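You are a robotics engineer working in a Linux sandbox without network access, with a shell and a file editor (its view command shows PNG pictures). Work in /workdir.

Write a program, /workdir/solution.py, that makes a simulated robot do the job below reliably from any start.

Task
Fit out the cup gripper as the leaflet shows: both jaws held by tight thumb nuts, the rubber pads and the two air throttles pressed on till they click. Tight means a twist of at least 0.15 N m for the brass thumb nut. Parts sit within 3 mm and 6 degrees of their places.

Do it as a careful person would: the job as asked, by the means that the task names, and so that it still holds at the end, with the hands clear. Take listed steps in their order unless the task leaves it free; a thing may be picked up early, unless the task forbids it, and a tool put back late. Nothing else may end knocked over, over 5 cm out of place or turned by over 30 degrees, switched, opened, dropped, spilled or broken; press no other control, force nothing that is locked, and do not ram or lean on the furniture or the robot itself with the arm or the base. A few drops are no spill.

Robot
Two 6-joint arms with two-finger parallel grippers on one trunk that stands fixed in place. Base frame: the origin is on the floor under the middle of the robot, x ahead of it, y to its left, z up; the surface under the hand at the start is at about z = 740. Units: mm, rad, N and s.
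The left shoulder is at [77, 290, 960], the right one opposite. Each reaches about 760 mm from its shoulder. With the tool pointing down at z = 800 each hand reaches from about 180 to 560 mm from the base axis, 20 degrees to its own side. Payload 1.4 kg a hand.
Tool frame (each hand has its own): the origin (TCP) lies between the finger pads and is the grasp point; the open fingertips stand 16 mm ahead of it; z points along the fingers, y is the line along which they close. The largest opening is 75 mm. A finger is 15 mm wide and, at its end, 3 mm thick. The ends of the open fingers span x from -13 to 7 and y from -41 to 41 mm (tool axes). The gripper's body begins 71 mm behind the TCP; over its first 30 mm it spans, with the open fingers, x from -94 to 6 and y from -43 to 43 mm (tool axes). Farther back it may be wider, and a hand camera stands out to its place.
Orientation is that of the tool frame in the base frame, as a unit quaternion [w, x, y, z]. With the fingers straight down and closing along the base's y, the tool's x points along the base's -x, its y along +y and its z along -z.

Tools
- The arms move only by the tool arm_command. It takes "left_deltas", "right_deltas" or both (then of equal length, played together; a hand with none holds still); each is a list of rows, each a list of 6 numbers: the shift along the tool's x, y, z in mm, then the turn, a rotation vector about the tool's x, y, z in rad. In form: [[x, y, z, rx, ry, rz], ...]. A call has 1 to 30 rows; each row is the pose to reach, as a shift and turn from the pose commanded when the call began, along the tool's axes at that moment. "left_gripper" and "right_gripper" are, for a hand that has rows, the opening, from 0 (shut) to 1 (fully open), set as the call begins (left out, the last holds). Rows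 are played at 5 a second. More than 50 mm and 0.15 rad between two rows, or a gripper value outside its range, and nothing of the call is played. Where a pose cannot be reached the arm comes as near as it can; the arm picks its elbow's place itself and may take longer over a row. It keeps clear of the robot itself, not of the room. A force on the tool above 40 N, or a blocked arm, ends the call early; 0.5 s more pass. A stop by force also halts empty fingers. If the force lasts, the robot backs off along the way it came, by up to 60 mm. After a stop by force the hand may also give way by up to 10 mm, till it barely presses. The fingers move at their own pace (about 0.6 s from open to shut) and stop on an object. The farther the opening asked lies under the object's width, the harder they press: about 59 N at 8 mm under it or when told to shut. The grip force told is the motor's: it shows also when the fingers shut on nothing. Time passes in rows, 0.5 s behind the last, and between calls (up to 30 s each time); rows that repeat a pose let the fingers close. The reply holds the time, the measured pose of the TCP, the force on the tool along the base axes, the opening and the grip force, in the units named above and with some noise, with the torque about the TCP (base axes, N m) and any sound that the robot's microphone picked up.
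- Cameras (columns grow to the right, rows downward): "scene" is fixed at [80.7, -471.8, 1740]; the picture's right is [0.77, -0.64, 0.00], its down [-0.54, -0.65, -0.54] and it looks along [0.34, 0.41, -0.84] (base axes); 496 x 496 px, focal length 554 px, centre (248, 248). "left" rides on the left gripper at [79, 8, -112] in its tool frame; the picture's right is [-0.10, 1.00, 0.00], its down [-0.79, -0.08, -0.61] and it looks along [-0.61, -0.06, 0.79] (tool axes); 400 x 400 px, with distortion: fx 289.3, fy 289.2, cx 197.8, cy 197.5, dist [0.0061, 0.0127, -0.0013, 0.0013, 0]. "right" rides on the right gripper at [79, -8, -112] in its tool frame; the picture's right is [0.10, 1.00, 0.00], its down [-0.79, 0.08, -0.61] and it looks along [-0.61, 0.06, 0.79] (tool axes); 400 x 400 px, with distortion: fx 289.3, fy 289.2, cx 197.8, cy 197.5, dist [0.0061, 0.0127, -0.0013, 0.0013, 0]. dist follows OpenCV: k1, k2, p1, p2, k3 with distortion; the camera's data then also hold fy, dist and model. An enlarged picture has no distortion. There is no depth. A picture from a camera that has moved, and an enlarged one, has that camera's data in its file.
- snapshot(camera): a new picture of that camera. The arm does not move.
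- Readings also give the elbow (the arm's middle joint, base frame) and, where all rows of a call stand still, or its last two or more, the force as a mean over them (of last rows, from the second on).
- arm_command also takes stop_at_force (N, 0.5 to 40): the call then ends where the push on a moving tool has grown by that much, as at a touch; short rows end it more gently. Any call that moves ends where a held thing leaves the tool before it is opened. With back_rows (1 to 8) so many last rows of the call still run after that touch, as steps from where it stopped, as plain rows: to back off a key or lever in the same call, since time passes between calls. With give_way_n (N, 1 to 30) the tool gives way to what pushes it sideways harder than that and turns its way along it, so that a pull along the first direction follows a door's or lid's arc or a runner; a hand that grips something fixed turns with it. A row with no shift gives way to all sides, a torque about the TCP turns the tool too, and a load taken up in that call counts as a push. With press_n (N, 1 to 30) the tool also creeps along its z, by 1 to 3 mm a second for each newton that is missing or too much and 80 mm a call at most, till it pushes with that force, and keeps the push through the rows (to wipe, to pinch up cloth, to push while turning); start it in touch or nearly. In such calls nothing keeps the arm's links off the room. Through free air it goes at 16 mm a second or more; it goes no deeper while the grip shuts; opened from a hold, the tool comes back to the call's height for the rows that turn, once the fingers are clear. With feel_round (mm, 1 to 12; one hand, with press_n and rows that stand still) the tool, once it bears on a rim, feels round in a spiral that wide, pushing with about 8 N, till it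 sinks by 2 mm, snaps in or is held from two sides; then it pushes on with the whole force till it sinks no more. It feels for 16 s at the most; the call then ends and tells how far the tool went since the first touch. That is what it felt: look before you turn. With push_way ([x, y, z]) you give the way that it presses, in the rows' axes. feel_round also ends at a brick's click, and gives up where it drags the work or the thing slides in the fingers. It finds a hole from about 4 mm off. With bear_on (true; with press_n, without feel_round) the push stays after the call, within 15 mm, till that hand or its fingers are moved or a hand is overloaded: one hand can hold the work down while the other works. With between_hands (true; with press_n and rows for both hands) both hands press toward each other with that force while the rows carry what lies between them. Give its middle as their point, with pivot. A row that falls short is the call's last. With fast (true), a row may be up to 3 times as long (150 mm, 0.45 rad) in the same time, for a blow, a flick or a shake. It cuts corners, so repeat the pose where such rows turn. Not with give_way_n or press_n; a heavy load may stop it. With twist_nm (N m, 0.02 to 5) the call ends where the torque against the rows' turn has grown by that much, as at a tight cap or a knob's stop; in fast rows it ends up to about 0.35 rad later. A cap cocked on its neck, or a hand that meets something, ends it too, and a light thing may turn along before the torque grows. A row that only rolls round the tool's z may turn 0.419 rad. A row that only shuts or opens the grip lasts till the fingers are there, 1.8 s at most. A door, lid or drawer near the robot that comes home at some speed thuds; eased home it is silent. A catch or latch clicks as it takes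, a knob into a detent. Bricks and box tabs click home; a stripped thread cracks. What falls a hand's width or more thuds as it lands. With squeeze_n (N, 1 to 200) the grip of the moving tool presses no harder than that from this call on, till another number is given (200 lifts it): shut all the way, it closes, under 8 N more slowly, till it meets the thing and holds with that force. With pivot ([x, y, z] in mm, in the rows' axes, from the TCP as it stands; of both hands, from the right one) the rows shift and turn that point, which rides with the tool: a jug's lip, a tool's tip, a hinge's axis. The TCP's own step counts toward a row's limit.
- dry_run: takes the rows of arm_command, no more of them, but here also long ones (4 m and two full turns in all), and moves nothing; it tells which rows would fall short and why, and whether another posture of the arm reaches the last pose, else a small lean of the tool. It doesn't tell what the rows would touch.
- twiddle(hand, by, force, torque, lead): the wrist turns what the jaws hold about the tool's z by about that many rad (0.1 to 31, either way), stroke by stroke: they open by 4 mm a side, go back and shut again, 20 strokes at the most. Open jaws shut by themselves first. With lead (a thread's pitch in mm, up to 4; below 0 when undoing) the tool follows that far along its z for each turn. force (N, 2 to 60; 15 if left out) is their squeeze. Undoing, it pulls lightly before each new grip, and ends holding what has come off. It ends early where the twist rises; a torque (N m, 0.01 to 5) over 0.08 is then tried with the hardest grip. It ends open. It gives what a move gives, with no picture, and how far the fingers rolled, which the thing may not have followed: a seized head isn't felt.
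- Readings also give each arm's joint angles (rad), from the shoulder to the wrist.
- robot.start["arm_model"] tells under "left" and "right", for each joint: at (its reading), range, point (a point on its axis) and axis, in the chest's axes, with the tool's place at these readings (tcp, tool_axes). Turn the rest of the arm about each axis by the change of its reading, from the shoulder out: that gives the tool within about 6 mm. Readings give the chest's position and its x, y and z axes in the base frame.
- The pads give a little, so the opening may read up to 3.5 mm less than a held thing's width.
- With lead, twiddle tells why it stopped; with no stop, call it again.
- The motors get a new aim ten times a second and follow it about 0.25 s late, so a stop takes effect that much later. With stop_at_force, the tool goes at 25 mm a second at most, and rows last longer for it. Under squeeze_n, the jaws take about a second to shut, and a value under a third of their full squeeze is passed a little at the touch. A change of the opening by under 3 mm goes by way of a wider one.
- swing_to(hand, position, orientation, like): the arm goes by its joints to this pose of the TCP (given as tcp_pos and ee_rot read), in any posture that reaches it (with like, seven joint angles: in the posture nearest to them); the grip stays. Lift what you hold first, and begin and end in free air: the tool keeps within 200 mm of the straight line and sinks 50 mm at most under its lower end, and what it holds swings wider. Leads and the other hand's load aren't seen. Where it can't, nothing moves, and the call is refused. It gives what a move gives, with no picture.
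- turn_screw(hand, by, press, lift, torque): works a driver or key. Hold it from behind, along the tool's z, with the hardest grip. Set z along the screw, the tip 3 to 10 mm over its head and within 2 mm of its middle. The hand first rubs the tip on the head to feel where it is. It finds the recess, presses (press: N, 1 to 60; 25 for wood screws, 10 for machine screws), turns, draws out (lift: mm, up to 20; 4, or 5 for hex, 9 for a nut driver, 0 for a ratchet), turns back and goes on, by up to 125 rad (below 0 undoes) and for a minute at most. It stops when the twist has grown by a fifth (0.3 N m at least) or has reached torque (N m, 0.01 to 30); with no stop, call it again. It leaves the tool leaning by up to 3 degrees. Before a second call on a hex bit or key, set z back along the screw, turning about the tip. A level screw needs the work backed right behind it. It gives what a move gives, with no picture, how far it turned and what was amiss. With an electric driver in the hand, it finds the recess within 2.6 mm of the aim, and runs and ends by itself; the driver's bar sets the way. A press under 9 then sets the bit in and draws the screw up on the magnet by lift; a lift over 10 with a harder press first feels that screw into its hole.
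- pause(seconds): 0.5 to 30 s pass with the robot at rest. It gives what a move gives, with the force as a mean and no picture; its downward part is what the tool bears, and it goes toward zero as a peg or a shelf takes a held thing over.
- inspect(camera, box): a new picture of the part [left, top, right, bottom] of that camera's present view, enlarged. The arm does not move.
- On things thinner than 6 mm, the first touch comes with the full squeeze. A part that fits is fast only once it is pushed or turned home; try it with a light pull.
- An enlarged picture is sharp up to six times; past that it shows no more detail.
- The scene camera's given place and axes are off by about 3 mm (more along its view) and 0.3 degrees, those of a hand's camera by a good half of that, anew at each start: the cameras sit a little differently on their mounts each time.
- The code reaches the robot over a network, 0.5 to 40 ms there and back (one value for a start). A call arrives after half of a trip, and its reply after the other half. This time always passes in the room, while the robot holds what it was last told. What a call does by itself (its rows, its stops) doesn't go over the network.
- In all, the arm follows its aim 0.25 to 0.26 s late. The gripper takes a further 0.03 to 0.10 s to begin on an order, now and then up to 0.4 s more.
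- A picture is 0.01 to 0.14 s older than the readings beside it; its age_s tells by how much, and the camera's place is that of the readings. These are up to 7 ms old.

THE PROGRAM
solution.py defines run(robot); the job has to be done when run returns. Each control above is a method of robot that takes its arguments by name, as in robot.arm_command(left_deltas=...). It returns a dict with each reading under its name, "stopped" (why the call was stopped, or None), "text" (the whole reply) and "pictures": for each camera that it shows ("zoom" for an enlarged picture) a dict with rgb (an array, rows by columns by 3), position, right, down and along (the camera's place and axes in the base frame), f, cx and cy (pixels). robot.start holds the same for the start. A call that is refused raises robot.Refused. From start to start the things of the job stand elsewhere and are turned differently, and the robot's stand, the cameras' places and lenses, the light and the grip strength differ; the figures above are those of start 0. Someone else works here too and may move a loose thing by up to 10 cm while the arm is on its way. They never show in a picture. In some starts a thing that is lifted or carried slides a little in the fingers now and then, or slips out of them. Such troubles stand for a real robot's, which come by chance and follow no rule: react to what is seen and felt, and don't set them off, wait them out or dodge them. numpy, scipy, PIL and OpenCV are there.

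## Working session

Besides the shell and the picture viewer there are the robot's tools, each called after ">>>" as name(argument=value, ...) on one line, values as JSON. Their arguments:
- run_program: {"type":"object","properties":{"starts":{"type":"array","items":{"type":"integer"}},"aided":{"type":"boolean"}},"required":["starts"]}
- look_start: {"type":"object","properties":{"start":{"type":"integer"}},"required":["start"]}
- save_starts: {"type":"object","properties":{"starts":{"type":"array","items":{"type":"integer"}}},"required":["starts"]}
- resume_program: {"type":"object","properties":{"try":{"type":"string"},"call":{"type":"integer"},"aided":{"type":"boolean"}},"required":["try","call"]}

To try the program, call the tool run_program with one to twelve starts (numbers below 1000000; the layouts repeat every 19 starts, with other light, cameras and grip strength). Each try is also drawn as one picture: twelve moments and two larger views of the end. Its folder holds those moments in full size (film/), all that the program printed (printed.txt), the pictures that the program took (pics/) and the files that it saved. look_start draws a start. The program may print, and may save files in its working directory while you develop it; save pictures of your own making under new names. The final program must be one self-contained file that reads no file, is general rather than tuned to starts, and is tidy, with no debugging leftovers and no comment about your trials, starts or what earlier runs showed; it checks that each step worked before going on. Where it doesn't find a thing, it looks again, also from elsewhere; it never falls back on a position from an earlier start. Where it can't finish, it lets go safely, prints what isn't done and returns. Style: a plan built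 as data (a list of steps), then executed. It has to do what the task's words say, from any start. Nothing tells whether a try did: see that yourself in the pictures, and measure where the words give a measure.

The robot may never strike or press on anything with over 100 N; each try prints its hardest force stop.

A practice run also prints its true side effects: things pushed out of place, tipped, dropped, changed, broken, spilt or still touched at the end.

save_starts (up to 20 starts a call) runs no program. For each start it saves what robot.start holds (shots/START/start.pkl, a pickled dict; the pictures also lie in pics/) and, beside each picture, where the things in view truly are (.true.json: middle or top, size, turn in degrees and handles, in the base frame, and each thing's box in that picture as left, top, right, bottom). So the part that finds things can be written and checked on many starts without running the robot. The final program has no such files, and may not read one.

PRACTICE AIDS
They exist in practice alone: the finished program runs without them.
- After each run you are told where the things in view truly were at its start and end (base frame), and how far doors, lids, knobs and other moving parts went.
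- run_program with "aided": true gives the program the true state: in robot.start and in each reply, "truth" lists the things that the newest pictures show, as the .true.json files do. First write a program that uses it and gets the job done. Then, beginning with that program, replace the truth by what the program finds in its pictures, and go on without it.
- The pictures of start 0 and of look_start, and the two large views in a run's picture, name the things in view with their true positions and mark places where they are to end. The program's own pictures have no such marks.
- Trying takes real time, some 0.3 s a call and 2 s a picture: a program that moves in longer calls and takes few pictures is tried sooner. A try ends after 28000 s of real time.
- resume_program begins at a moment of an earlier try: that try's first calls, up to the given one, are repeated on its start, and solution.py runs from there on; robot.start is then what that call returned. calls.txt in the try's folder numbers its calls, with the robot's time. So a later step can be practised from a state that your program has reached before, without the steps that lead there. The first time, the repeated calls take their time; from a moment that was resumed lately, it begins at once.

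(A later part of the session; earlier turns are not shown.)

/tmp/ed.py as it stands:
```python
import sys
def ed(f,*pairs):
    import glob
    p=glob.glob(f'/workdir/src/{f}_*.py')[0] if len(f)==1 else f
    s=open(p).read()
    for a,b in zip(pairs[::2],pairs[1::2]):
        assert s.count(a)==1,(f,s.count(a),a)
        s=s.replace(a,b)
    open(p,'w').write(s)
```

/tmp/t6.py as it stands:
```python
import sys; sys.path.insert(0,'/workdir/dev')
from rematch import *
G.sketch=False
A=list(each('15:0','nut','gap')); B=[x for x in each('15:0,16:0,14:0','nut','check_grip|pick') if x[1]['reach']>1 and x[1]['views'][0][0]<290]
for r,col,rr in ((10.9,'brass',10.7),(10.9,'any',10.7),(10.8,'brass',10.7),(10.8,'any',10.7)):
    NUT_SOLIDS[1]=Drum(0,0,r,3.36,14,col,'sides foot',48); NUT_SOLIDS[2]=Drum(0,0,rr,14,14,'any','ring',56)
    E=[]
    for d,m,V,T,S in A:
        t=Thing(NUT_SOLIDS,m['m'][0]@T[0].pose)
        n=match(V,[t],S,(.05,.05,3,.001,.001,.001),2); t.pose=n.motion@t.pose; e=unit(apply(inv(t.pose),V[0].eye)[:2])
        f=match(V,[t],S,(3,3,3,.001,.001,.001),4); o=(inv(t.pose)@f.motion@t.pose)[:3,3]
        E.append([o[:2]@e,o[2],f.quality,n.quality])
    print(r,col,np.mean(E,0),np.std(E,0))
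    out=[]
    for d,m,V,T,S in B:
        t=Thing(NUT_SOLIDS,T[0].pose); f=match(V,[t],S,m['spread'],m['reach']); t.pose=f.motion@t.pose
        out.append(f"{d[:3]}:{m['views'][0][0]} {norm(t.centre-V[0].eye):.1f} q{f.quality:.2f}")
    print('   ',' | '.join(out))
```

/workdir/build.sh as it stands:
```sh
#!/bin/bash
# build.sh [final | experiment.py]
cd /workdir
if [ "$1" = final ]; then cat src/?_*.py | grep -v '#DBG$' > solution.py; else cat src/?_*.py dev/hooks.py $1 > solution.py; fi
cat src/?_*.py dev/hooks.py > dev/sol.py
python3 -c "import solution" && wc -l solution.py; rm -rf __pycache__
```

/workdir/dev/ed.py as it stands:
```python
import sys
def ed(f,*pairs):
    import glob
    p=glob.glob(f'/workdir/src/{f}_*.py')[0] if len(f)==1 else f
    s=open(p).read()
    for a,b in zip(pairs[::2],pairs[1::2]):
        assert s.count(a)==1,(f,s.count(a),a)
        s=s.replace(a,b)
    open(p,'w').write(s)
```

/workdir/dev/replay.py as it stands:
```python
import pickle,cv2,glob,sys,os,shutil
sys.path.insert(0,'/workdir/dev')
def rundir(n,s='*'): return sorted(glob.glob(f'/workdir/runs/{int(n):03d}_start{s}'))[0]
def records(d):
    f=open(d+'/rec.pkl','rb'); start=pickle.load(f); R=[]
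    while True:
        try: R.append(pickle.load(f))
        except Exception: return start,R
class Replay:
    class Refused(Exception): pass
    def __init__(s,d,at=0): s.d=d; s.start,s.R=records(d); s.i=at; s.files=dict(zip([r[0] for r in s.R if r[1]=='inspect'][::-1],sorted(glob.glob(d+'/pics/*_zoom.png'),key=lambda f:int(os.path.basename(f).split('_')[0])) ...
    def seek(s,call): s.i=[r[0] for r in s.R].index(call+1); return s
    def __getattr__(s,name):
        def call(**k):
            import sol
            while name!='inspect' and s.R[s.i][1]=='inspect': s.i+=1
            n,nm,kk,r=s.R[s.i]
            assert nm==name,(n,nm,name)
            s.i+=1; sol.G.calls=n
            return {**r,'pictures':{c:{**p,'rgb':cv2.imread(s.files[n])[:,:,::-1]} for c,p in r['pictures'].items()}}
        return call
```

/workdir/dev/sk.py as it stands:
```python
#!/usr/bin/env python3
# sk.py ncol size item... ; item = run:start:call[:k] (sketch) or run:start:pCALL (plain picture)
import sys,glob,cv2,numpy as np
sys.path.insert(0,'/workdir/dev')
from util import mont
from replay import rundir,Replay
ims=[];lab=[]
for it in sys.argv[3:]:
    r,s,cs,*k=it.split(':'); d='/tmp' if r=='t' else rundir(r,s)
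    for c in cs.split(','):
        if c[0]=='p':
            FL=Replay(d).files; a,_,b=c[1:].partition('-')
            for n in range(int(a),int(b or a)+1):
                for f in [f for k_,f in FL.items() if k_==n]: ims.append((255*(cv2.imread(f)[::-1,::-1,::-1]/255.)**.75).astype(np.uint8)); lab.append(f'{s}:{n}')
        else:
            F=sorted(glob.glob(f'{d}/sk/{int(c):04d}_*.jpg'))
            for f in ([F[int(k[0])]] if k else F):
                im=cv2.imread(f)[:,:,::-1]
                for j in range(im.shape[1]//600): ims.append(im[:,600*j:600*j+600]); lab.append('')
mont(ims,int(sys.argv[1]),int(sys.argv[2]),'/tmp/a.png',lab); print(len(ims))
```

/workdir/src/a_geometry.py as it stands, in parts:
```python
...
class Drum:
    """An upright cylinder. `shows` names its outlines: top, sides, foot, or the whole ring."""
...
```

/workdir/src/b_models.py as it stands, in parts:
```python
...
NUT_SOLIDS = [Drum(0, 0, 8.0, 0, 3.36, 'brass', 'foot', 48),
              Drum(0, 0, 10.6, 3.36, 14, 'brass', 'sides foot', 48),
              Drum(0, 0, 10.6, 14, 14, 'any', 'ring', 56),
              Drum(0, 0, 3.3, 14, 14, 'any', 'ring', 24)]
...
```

```bash
cd /workdir/dev && python3 - <<'EOF'
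from ed import ed
ed('b',"Drum(0, 0, 10.6, 3.36, 14,","Drum(0, 0, 10.95, 3.36, 14,","Drum(0, 0, 10.6, 14, 14,","Drum(0, 0, 10.75, 14, 14,")
ed('f',"found = slid if slid.quality > kept.quality + 0.15 else kept","found = slid if slid.quality > np.clip(0.7, kept.quality, kept.quality + 0.15) else kept")
EOF
cd .. && ./build.sh /tmp/e.py && python3 dev/rematch.py 14:0 'pad|throttle' . | cut -c1-200
```

```text
1222 solution.py
014_start0 178 rubber pad best_match q 1.00->1.00 n95 [-1.3 -0.2  0.8  5.9 -0.5  0.4] [  0.9  -0.7  -2.9   1.1  -8.5 102.8]
014_start0 179 rubber pad best_match q 1.00->1.00 n96 [-1.   0.2  0.9  2.6 17.7  0.2] [ 2.4 -0.6 -4.2 -2.5 -4.3 76.7]
014_start0 178 blue throttle best_match q 0.61->0.58 n96 [ 0.3  2.  -0.4 -3.1  2.1 -0.1] [ 0.   1.7 -0.2 -1.9  1.2 -0.1]
014_start0 180 blue throttle best_match q 0.25->0.23 n97 [ -3.    1.2   1.5  18.7 -11.6   4. ] [-2.5  0.6  1.2  9.6 -6.6  1.4]
014_start0 182 rubber pad best_match q 0.82->0.80 n96 [ 1.  -0.1 -1.6 -0.1 -5.   3.2] [ 5.5 -0.4 -6.5 -0.9 -9.3  8.2]
014_start0 184 rubber pad best_match q 0.91->0.91 n96 [-0.4 -1.1 -0.1 -0.8 -0.7 -1.8] [ 4.1 -1.4 -3.8 -1.4 -2.4 12.7]
014_start0 187 rubber pad check_grip q 0.52->0.23 n96 [ 0.1  0.   0.2  0.  -0.2  0. ] [ 0.  -0.   0.  -0.  -0.1 -0. ]
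014_start0 187 rubber pad check_grip q 0.76->0.76 n96 [ 0.1  0.3  0.2  3.4 10.1 -1.3] [ 4.5 -0.  -3.4  3.2  8.1 -1.4]
014_start0 190 rubber pad check_grip q 0.69->0.28 n96 [-0. -0. -0.  0. -0. -0.] [ 0.1 -0.   0.1 -0.  -0.4 -0. ]
014_start0 190 rubber pad check_grip q 0.65->0.62 n95 [  0.1   0.1   0.   22.8 -10.9   0.6] [  4.5  -0.2  -3.5  14.  -21.4   1.5]
014_start0 193 rubber pad check_grip q 0.62->0.23 n96 [ 0.  0.  0.  0. -0. -0.] [ 0.1 -0.   0.1  0.  -0.3 -0. ]
014_start0 193 rubber pad check_grip q 0.62->0.59 n96 [-0.1  0.1  0.1 16.  -4.4  0.5] [  4.2  -0.2  -3.    6.9 -59.2   2.2]
014_start0 196 rubber pad check_grip q 0.65->0.22 n96 [-0.   0.   0.   0.   0.1 -0. ] [ 0.1 -0.   0.1  0.  -0.3  0. ]
014_start0 196 rubber pad check_grip q 0.66->0.60 n89 [-0.1  0.1  0.1 33.3 -0.5  0.3] [ 4.4 -0.2 -3.5 14.7 -4.6 -0.9]
014_start0 199 rubber pad check_grip q 0.60->0.28 n96 [-0.  -0.   0.   0.   0.1 -0. ] [ 0.1  0.   0.1  0.  -0.3  0. ]
014_start0 199 rubber pad check_grip q 0.64->0.65 n89 [ -0.1   0.1   0.2  19.7 -16.8   1.5] [  4.3  -0.2  -3.4  19.5 -16.1   0.9]
014_start0 202 rubber pad check_grip q 0.71->0.31 n96 [-0. -0.  0.  0.  0. -0.] [ 0.1 -0.   0.1  0.  -0.3 -0. ]
014_start0 202 rubber pad check_grip q 0.67->0.64 n96 [ -0.1   0.1   0.2  18.1 -13.1   1.3] [  4.4  -0.2  -3.4  14.5 -15.3   1.3]
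014_start0 205 rubber pad check_grip q 0.61->0.26 n96 [-0. -0.  0.  0.  0. -0.] [ 0.1  0.   0.1  0.  -0.3  0. ]
014_start0 205 rubber pad check_grip q 0.72->0.72 n94 [-0.1  0.1  0.1 28.3  2.3  0.6] [ 4.3 -0.2 -3.4 25.8 -1.4  0.8]
014_start0 208 rubber pad check_grip q 0.69->0.28 n96 [-0. -0. -0.  0.  0. -0.] [ 0.1  0.   0.1  0.  -0.3  0. ]
014_start0 208 rubber pad check_grip q 0.73->0.73 n85 [ 0.   0.1  0.  31.2 -2.1  0.7] [ 4.5 -0.2 -3.6 31.2 -1.6  0.5]
014_start0 211 rubber pad check_grip q 0.60->0.25 n96 [-0. -0.  0.  0. -0. -0.] [ 0.1  0.   0.1  0.  -0.3  0. ]
014_start0 211 rubber pad check_grip q 0.74->0.68 n93 [ 0.   0.1  0.  27.9 -0.5  0.9] [ 4.4 -0.2 -3.5 24.5 -0.2  0.7]
014_start0 214 rubber pad check_grip q 0.60->0.26 n96 [ 0.  -0.   0.   0.  -0.1 -0. ] [ 0.1  0.   0.1  0.  -0.3  0. ]
014_start0 214 rubber pad check_grip q 0.68->0.71 n90 [ 0.1  0.1  0.1 29.6 -9.9  2. ] [  4.5  -0.2  -3.5  26.9 -12.    2.6]
014_start0 219 rubber pad best_match q 0.99->0.99 n96 [-2.1  0.3 -4.4  9.7 11.7 -1.2] [ 2.2  0.1 -8.9  9.5  4.4 -0.9]
014_start0 222 rubber pad best_match q 0.28->0.32 n96 [ 6.4 -1.1  2.7 -1.1 -0.1  0. ] [2.8 6.1 2.8 2.7 0.9 0. ]
014_start0 222 red throttle best_match q 0.94->0.94 n113 [ 1.7 -0.4  1.5 -1.6  6.3 -0.1] [ 4.2  0.3 -1.8  1.5 -2.3 -2. ]
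014_start0 223 red throttle best_match q 0.98->0.98 n112 [-2.3 -0.7  2.5 -4.2  0.9 -0.3] [ 2.   0.5 -3.  -3.1 -3.2  0.9]
014_start0 222 blue throttle best_match q 0.44->0.45 n114 [-5.  -0.6 -1.2 -3.6  1.6  0. ] [-4.  -0.6 -1.8 -6.5  1.6  0.1]
014_start0 225 red throttle best_match q 0.96->0.95 n114 [  1.8  -1.3  -1.9   0.7   5.  -17.2] [ 5.  -1.2 -4.1  1.1  1.2 -6.4]
014_start0 227 red throttle best_match q 0.95->0.96 n115 [ -0.4   1.4  -0.6  -0.1  -3.  -62.6] [  2.9   1.7  -1.7   0.   -4.3 -42.3]
014_start0 230 red throttle check_grip q 0.44->0.39 n116 [ 0.1 -0.   0.2 -0.  -0.1 -0. ] [ 0.  -0.   0.1 -0.  -0.1 -0. ]
014_start0 230 red throttle check_grip q 0.79->0.79 n117 [ 0.6 -0.2  0.1  1.2 -9.4  0. ] [ 3.7  0.2 -1.   1.  -5.6 -0. ]
014_start0 233 red throttle check_grip q 0.74->0.53 n116 [ 0.   0.  -0.  -0.  -0.1 -0. ] [ 0.1 -0.   0.1 -0.  -0.2 -0. ]
014_start0 233 red throttle check_grip q 0.74->0.75 n117 [ 0.4  0.1 -0.1  0.3 -6.9  0. ] [ 3.5  0.5 -1.3  0.  -3.8 -0. ]
014_start0 236 red throttle check_grip q 0.79->0.39 n116 [ 0.  -0.  -0.  -0.  -0.1 -0. ] [ 0.   0.   0.1  0.  -0.2 -0. ]
014_start0 236 red throttle check_grip q 0.79->0.79 n117 [ 0.1  0.  -0.   0.8 -1.9  0. ] [ 3.2  0.4 -1.2  0.6  0.6  0. ]
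014_start0 239 red throttle check_grip q 0.78->0.38 n116 [ 0.  -0.  -0.  -0.  -0.1  0. ] [ 0.   0.   0.1  0.  -0.1  0. ]
014_start0 239 red throttle check_grip q 0.79->0.75 n117 [ 0.2  0.  -0.   0.3 -2.1  0. ] [ 3.3  0.4 -1.2  0.1  1.1  0. ]
014_start0 242 red throttle check_grip q 0.78->0.34 n116 [ 0.   0.  -0.  -0.  -0.2 -0. ] [ 0.  -0.   0.1 -0.  -0.2 -0. ]
014_start0 242 red throttle check_grip q 0.77->0.76 n117 [ 0.2  0.  -0.   0.6 -6.7  0. ] [ 3.3  0.4 -1.2  0.5 -3.8  0. ]
014_start0 245 red throttle check_grip q 0.80->0.39 n116 [ 0.  -0.  -0.  -0.  -0.2 -0. ] [ 0.   0.   0.1  0.  -0.1 -0. ]
014_start0 245 red throttle check_grip q 0.80->0.81 n117 [ 0.2 -0.  -0.   2.1 -6.5  0.1] [ 3.3  0.4 -1.2  1.3 -3.2  0. ]
014_start0 248 red throttle check_grip q 0.68->0.30 n116 [-0.   0.  -0.  -0.  -0.2  0. ] [ 0.  0.  0.  0.  0. -0.]
014_start0 248 red throttle check_grip q 0.70->0.68 n117 [  0.2   0.   -0.    1.3 -13.9   0.1] [ 3.3  0.4 -1.2  0.7 -9.3  0.1]
014_start0 251 red throttle check_grip q 0.72->0.34 n116 [ 0.  -0.  -0.  -0.  -0.4 -0. ] [ 0.  0.  0.  0. -0. -0.]
014_start0 251 red throttle check_grip q 0.72->0.71 n117 [  0.3  -0.    0.    1.7 -21.3   0.1] [  3.4   0.4  -1.2   1.  -15.7   0.1]
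014_start0 254 red throttle check_grip q 0.65->0.33 n116 [ 0.  -0.   0.  -0.  -0.4 -0. ] [ 0.   0.   0.   0.   0.1 -0. ]
014_start0 254 red throttle check_grip q 0.66->0.64 n117 [  0.4   0.    0.    1.8 -24.9   0.3] [  3.4   0.4  -1.2   1.1 -18.8   0.1]
014_start0 259 red throttle best_match q 0.79->0.80 n117 [-1.7 -0.2 -3.1 -1.6  8.9  0.6] [ 1.5  0.2 -5.  -0.6 -0.6  0.9]
014_start0 263 blue throttle best_match q 0.62->0.63 n115 [-3.1 -1.6 -0.8  6.9 -0.2 -0.9] [-2.5 -1.6 -0.9  9.  -0.3 -0.2]
014_start0 265 blue throttle best_match q 0.31->0.33 n114 [ 1.7 -0.2 -1.2 29.5 -0.2 -1.4] [-0.5 -0.1  0.4 39.8  1.3 -0. ]
014_start0 263 blue throttle best_match q 0.25->0.25 n115 [ 3.  -1.   1.6  0.9  0.7 -0. ] [ 3.1 -1.2  1.7  0.4  0.6  0. ]
014_start0 263 blue throttle best_match q 0.57->0.57 n115 [-2.7 -1.  -0.5  1.2  0.9  0.7] [-2.8 -1.2 -0.4  2.1  1.4  0.9]
014_start0 266 blue throttle best_match q 0.20->0.17 n115 [-0.2  0.2 -0.5 -5.6 -1.7 -0. ] [ 0.7  0.5 -1.3  0.8  0.4 -0.1]
014_start0 263 blue throttle best_match q 0.29->0.37 n115 [-4.8 -2.6 -5.6  0.9 -0.9 -0.1] [-1.8 -8.7 -2.1 -0.2 -0.1 -0.1]
```

>>> resume_program(try="012_start0", call=175, aided=true)

```text
start 0: the program ran to its end; ended at 274 s after 113 calls; force stops 0; side effects: none; picture: runs/017_start0/film.png
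truly, at the start (base frame, mm): left gripper jaw middle [423.0, -113.0, 755.0], turned -101.0 degrees; right gripper jaw middle [410.0, 144.0, 755.0], turned 75.0 degrees; brass thumb nut middle [451.0, -280.0, 747.0], turned 2.0 degrees; brass thumb nut middle [475.0, -397.0, 747.0], turned 121.0 degrees; rubber grip pad middle [374.0, 396.0, 752.0], turned -85.0 degrees; rubber grip pad middle [436.0, 208.0, 752.0], turned -123.0 degrees; rubber grip pad middle [483.0, 233.0, 752.0], turned -88.0 degrees; rubber grip pad middle [589.0, 288.0, 752.0], turned 114.0 degrees; blue air throttle middle [556.0, -444.0, 757.0], turned -81.0 degrees; red air throttle middle [629.0, -151.0, 757.0], turned -8.0 degrees
truly, at the end (base frame, mm): left gripper jaw middle [528.0, 59.0, 821.0], turned -90.0 degrees; right gripper jaw middle [528.0, -19.0, 821.0], turned -90.0 degrees; brass thumb nut middle [451.0, -280.0, 747.0], turned 2.0 degrees; brass thumb nut middle [475.0, -397.0, 747.0], turned 121.0 degrees; rubber grip pad middle [374.0, 396.0, 752.0], turned -85.0 degrees; rubber grip pad middle [436.0, 208.0, 752.0], turned -123.0 degrees; rubber grip pad middle [483.0, 233.0, 752.0], turned -88.0 degrees; rubber grip pad middle [589.0, 288.0, 752.0], turned 114.0 degrees; blue air throttle middle [556.0, -444.0, 757.0], turned -81.0 degrees; red air throttle middle [629.0, -151.0, 757.0], turned -8.0 degrees
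, in find
    raise Setback(f'no {kind.name} was found')
<run_path>.Setback: no thumb nut was found
```

```bash
cd /workdir; cat runs/017*/notes.txt | cut -c1-150 | head -40; python3 dev/rematch.py 17:0 'nut' . | cut -c1-200 | head -30; python3 dev/sk.py 4 340 t:0:177,178,179
```

```text
[193 201s] found rubber pad [479.08 240.35 747.9 ] -0.303
[195 201s] found thumb nut [ 450.77 -276.02  747.15] 0.0
[197 201s] gone rubber pad [430.88 211.49 755.61]
[197 201s] gone rubber pad [477.22 236.74 755.12]
[201 204s] found thumb nut [ 475.39 -395.36  745.82] 0.004
[212 211s] found rubber pad [431.29 215.25 750.54] 0.256
[228 224s] found thumb nut [ 448.95 -279.37  746.05] 0.001
[229 224s] found thumb nut [ 474.8  -395.09  745.61] 0.023
[277 269s] found thumb nut [ 450.06 -278.04  744.22] -0.048
[281 272s] found thumb nut [ 475.23 -395.22  746.52] 0.004
[288 274s] Traceback (most recent call last):
  File "solution.py", line 1178, in run
    try: (globals().get('experiment') or _run)(Tap(robot))
         ~~~~~~~~~~~~~~~~~~~~~~~~~~~~~~~~~~~~~^^^^^^^^^^^^
  File "solution.py", line 1184, in experiment
    leg = fetch(bench, NUT, seat); arm, entry = leg.arm, NUT.entry
  File "solution.py", line 1018, in fetch
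    part = part or bench.find(kind)
                   ~~~~~~~~~~^^^^^^
  File "solution.py", line 867, in find
    raise Setback(f'no {kind.name} was found')
<run_path>.Setback: no thumb nut was found

[288 274s] cpu 10.815 {'arm_command': 179, 'inspect': 89}
017_start0 177 thumb nut best_match q 0.89->0.89 n143 [ 0.8 -0.5 -2.1 -3.4 14.4 -4.5] [ 0.8 -0.5 -2.1 -3.4 14.4 -4.5]
017_start0 178 thumb nut best_match q 0.55->0.55 n144 [-0.1  0.1 -0.   4.6 15.3  1.2] [-0.1  0.1 -0.   4.6 15.3  1.2]
017_start0 182 thumb nut best_match q 0.88->0.88 n143 [ 0.2 -0.2 -1.9 -7.6 12.8  0.3] [ 0.2 -0.2 -1.9 -7.6 12.8  0.3]
017_start0 183 thumb nut best_match q 0.58->0.58 n142 [ -0.7  -0.4   1.4   7.6 -11.1 -11.2] [ -0.7  -0.4   1.4   7.6 -11.1 -11.2]
017_start0 182 thumb nut best_match q 0.94->0.94 n142 [ 0.6 -0.7 -2.4 -0.4  3.2  1.7] [ 0.6 -0.7 -2.4 -0.4  3.2  1.7]
017_start0 184 thumb nut best_match q 0.59->0.59 n143 [ 0.6  0.1 -0.9 10.1  2.3  6.8] [ 0.6  0.1 -0.9 10.1  2.3  6.8]
017_start0 192 thumb nut best_match q 0.67->0.67 n104 [-1.3 -0.8  0.8 -2.8  3.   0.2] [-1.3 -0.8  0.8 -2.8  3.   0.2]
017_start0 195 thumb nut best_match q 0.67->0.67 n116 [ 1.2 -0.1 -0.7  1.7 -0.6 -0.2] [ 1.2 -0.1 -0.7  1.7 -0.6 -0.2]
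017_start0 199 thumb nut best_match q 0.87->0.87 n143 [-0.2 -0.5 -1.1 -1.9 18.  -0.7] [-0.2 -0.5 -1.1 -1.9 18.  -0.7]
017_start0 200 thumb nut best_match q 0.60->0.60 n144 [ 0.4 -0.  -0.7  3.8 17.7  0.2] [ 0.4 -0.  -0.7  3.8 17.7  0.2]
017_start0 199 thumb nut best_match q 0.87->0.87 n148 [ 0.3 -0.7 -1.3  4.4  9.1 -4.7] [ 0.3 -0.7 -1.3  4.4  9.1 -4.7]
017_start0 201 thumb nut best_match q 0.71->0.71 n148 [-0.2  0.1  0.2 19.   9.9  8.7] [-0.2  0.1  0.2 19.   9.9  8.7]
017_start0 206 thumb nut best_match q 0.90->0.90 n142 [ 0.1 -0.4 -1.7 -7.  12.5  0.7] [ 0.1 -0.4 -1.7 -7.  12.5  0.7]
017_start0 207 thumb nut best_match q 0.57->0.57 n142 [  0.7   0.5  -0.8  14.  -11.1  -2.7] [  0.7   0.5  -0.8  14.  -11.1  -2.7]
017_start0 206 thumb nut best_match q 0.89->0.89 n143 [-1.1 -0.2  0.1  0.6  5.6  0.1] [-1.1 -0.2  0.1  0.6  5.6  0.1]
017_start0 208 thumb nut best_match q 0.62->0.62 n144 [ 1.1 -0.4 -1.2 -2.5  7.6 20.9] [ 1.1 -0.4 -1.2 -2.5  7.6 20.9]
017_start0 217 thumb nut best_match q 0.98->0.98 n127 [ -0.5  -0.5  -1.4  -0.3   3.9 109.9] [ -0.5  -0.5  -1.4  -0.3   3.9 109.9]
017_start0 218 thumb nut best_match q 0.56->0.56 n126 [  1.   -0.1  -2.3 -11.2   0.2  73.8] [  1.   -0.1  -2.3 -11.2   0.2  73.8]
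017_start0 217 thumb nut best_match q 0.97->0.97 n138 [ 0.1 -0.6 -2.1  3.3  5.  -6.4] [ 0.1 -0.6 -2.1  3.3  5.  -6.4]
017_start0 219 thumb nut best_match q 0.61->0.61 n139 [-0.9  0.4  1.9 -0.1  2.8  2.8] [-0.9  0.4  1.9 -0.1  2.8  2.8]
017_start0 227 thumb nut best_match q 0.89->0.89 n146 [-1.  -0.8 -0.6 -2.8 10.6 -0.1] [-1.  -0.8 -0.6 -2.8 10.6 -0.1]
017_start0 228 thumb nut best_match q 0.68->0.68 n146 [ 0.6  0.1 -0.3 -4.2  2.7  1.2] [ 0.6  0.1 -0.3 -4.2  2.7  1.2]
017_start0 227 thumb nut best_match q 0.89->0.89 n146 [  0.1  -0.8  -2.   -0.    2.5 -38.7] [  0.1  -0.8  -2.   -0.    2.5 -38.7]
017_start0 229 thumb nut best_match q 0.87->0.87 n146 [-0.1  0.2  0.6 14.8  1.1 61.5] [-0.1  0.2  0.6 14.8  1.1 61.5]
017_start0 231 thumb nut best_match q 0.97->0.97 n140 [-0.1 -0.5 -1.5 -0.4 17.1 -0.5] [-0.1 -0.5 -1.5 -0.4 17.1 -0.5]
017_start0 232 thumb nut best_match q 0.62->0.62 n140 [-0.7 -0.1  1.3 -2.4 -4.6 -0.2] [-0.7 -0.1  1.3 -2.4 -4.6 -0.2]
017_start0 236 thumb nut best_match q 0.88->0.88 n142 [ 0.2 -0.3 -1.7 -5.  10.4 -0.2] [ 0.2 -0.3 -1.7 -5.  10.4 -0.2]
017_start0 237 thumb nut best_match q 0.54->0.54 n142 [  0.7   0.5  -0.7  14.2 -16.4  -4.7] [  0.7   0.5  -0.7  14.2 -16.4  -4.7]
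017_start0 236 thumb nut best_match q 0.90->0.90 n143 [-0.6 -0.4 -0.7 -0.7  5.6  0.2] [-0.6 -0.4 -0.7 -0.7  5.6  0.2]
017_start0 238 thumb nut best_match q 0.62->0.62 n143 [ 0.5 -0.2 -0.5 -0.8  7.   4.1] [ 0.5 -0.2 -0.5 -0.8  7.   4.1]
2
```

View /tmp/a.png

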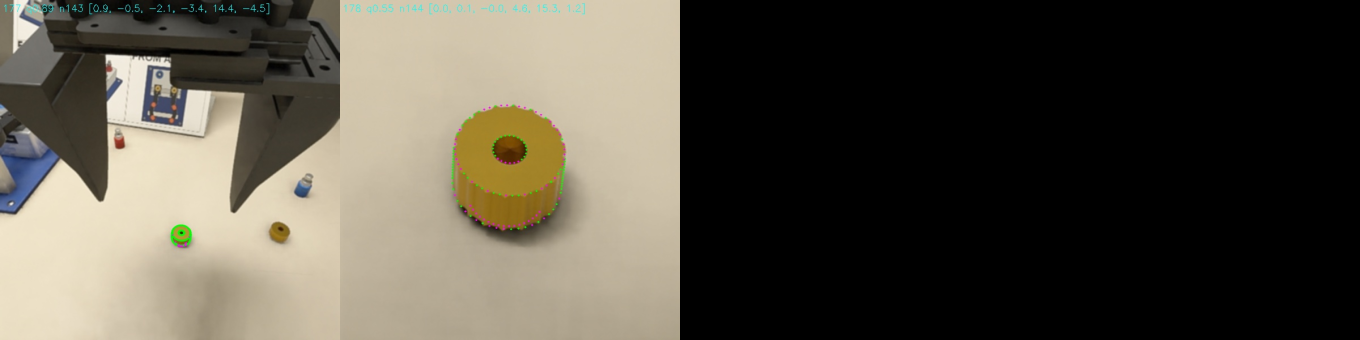

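```bash
cd /workdir/dev && python3 - <<'EOF'
from ed import ed
ed('b',"""Drum(0, 0, 10.95, 3.36, 14, 'brass', 'sides foot', 48),
              Drum(0, 0, 10.75, 14, 14,""","""Drum(0, 0, 10.93, 4.5, 13, 'brass', 'sides', 72),
              Drum(0, 0, 10.6, 3.36, 4.5, 'brass', 'foot', 48),
              Drum(0, 0, 10.6, 13, 14,""")
ed('c',"""    for span in np.geomspace(reach, 0.3, 2 + int(2.2 * np.log(reach / 0.3))):""","""    finest = 0.6 if things[0].solids is NUT_SOLIDS else 0.3          # a knurl's outline is wavy
    for span in np.geomspace(reach, finest, 2 + int(2.2 * np.log(reach / finest))):""")
EOF
cd .. && ./build.sh /tmp/e.py && sed -i 's/^for r,col,rr in .*/for r,col,rr in ((0,0,0),):/; /NUT_SOLIDS\[1\]=/d' /tmp/t6.py && python3 /tmp/t6.py; python3 dev/rematch.py 17:0 'nut' . | awk '{printf "%s ",$7}'
```

```text
1224 solution.py
0 0 [0.25 0.08 0.95 0.94] [0.28 0.08 0.01 0.02]
    015:182 156.3 q0.88 | 015:184 147.0 q0.90 | 015:187 148.8 q0.79 | 015:190 148.8 q0.75 | 015:193 148.4 q0.74 | 015:196 148.6 q0.79 | 015:199 148.4 q0.85 | 016:182 158.0 q0.86 | 016:184 147.1 q0.91 | 016:187 148.3 q0.79 | 016:190 148.0 q0.66 | 014:268 155.5 q0.88 | 014:270 146.5 q0.86 | 014:273 148.1 q0.80 | 014:276 148.0 q0.69 | 014:279 147.6 q0.75 | 014:282 147.6 q0.76 | 014:285 147.8 q0.77 | 014:288 147.8 q0.81
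0.89->0.90 0.55->0.78 0.88->0.87 0.58->0.75 0.94->0.94 0.59->0.84 0.67->0.69 0.67->0.82 0.87->0.88 0.60->0.82 0.87->0.88 0.71->0.86 0.90->0.89 0.57->0.75 0.89->0.90 0.62->0.84 0.98->0.93 0.56->0.70 0.97->0.96 0.61->0.75 0.89->0.89 0.68->0.87 0.89->0.88 0.87->0.88 0.97->0.97 0.62->0.85 0.88->0.88 0.54->0.75 0.90->0.87 0.62->0.84 0.91->0.90 0.58->0.67 0.94->0.94 0.62->0.77 0.53->0.52 0.24->0.23 0.69->0.76 0.21->0.24 0.68->0.68 0.25->0.25 0.86->0.88 0.64->0.70 0.88->0.86 0.58->0.75 0.90->0.89 0.90->0.89 0.98->0.97 0.63->0.77 0.91->0.91 0.66->0.78 0.93->0.93 0.54->0.72 0.90->0.89 0.62->0.80 
```

```bash
cd /workdir/dev && python3 - <<'EOF'
from ed import ed
ed('c',"quality=0.65, least=30","quality=0.55, least=30")
ed('e',"(20, 20, 20, 0.06, 0.06, 0.1), 16, least=100)","(20, 20, 20, 0.06, 0.06, 0.1), 16, 0.65, 100)")
EOF
cd .. && ./build.sh /tmp/e.py
```

```text
1224 solution.py
```

>>> resume_program(try="012_start0", call=175, aided=true)

```text
start 0: the program ran to its end; ended at 411 s after 152 calls; force stops 0; side effects: gripper nut left is still touched; picture: runs/018_start0/film.png
truly, at the start (base frame, mm): left gripper jaw middle [423.0, -113.0, 755.0], turned -101.0 degrees; right gripper jaw middle [410.0, 144.0, 755.0], turned 75.0 degrees; brass thumb nut middle [451.0, -280.0, 747.0], turned 2.0 degrees; brass thumb nut middle [475.0, -397.0, 747.0], turned 121.0 degrees; rubber grip pad middle [374.0, 396.0, 752.0], turned -85.0 degrees; rubber grip pad middle [436.0, 208.0, 752.0], turned -123.0 degrees; rubber grip pad middle [483.0, 233.0, 752.0], turned -88.0 degrees; rubber grip pad middle [589.0, 288.0, 752.0], turned 114.0 degrees; blue air throttle middle [556.0, -444.0, 757.0], turned -81.0 degrees; red air throttle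 middle [629.0, -151.0, 757.0], turned -8.0 degrees
truly, at the end (base frame, mm): left gripper jaw middle [528.0, 59.0, 821.0], turned -90.0 degrees; right gripper jaw middle [529.0, -22.0, 821.0], turned -86.0 degrees; brass thumb nut middle [588.0, -13.0, 827.0], turned 40.0 degrees; brass thumb nut middle [475.0, -397.0, 747.0], turned 121.0 degrees; rubber grip pad middle [374.0, 396.0, 752.0], turned -85.0 degrees; rubber grip pad middle [436.0, 208.0, 752.0], turned -123.0 degrees; rubber grip pad middle [483.0, 233.0, 752.0], turned -88.0 degrees; rubber grip pad middle [589.0, 288.0, 752.0], turned 114.0 degrees; blue air throttle middle [556.0, -444.0, 757.0], turned -81.0 degrees; red air throttle middle [629.0, -151.0, 757.0], turned -8.0 degrees; gripper leaflet middle [797.0, -100.0, 873.0], turned -96.0 degrees
answer
Refused: row 1 steps farther than a row can; nothing moved
```

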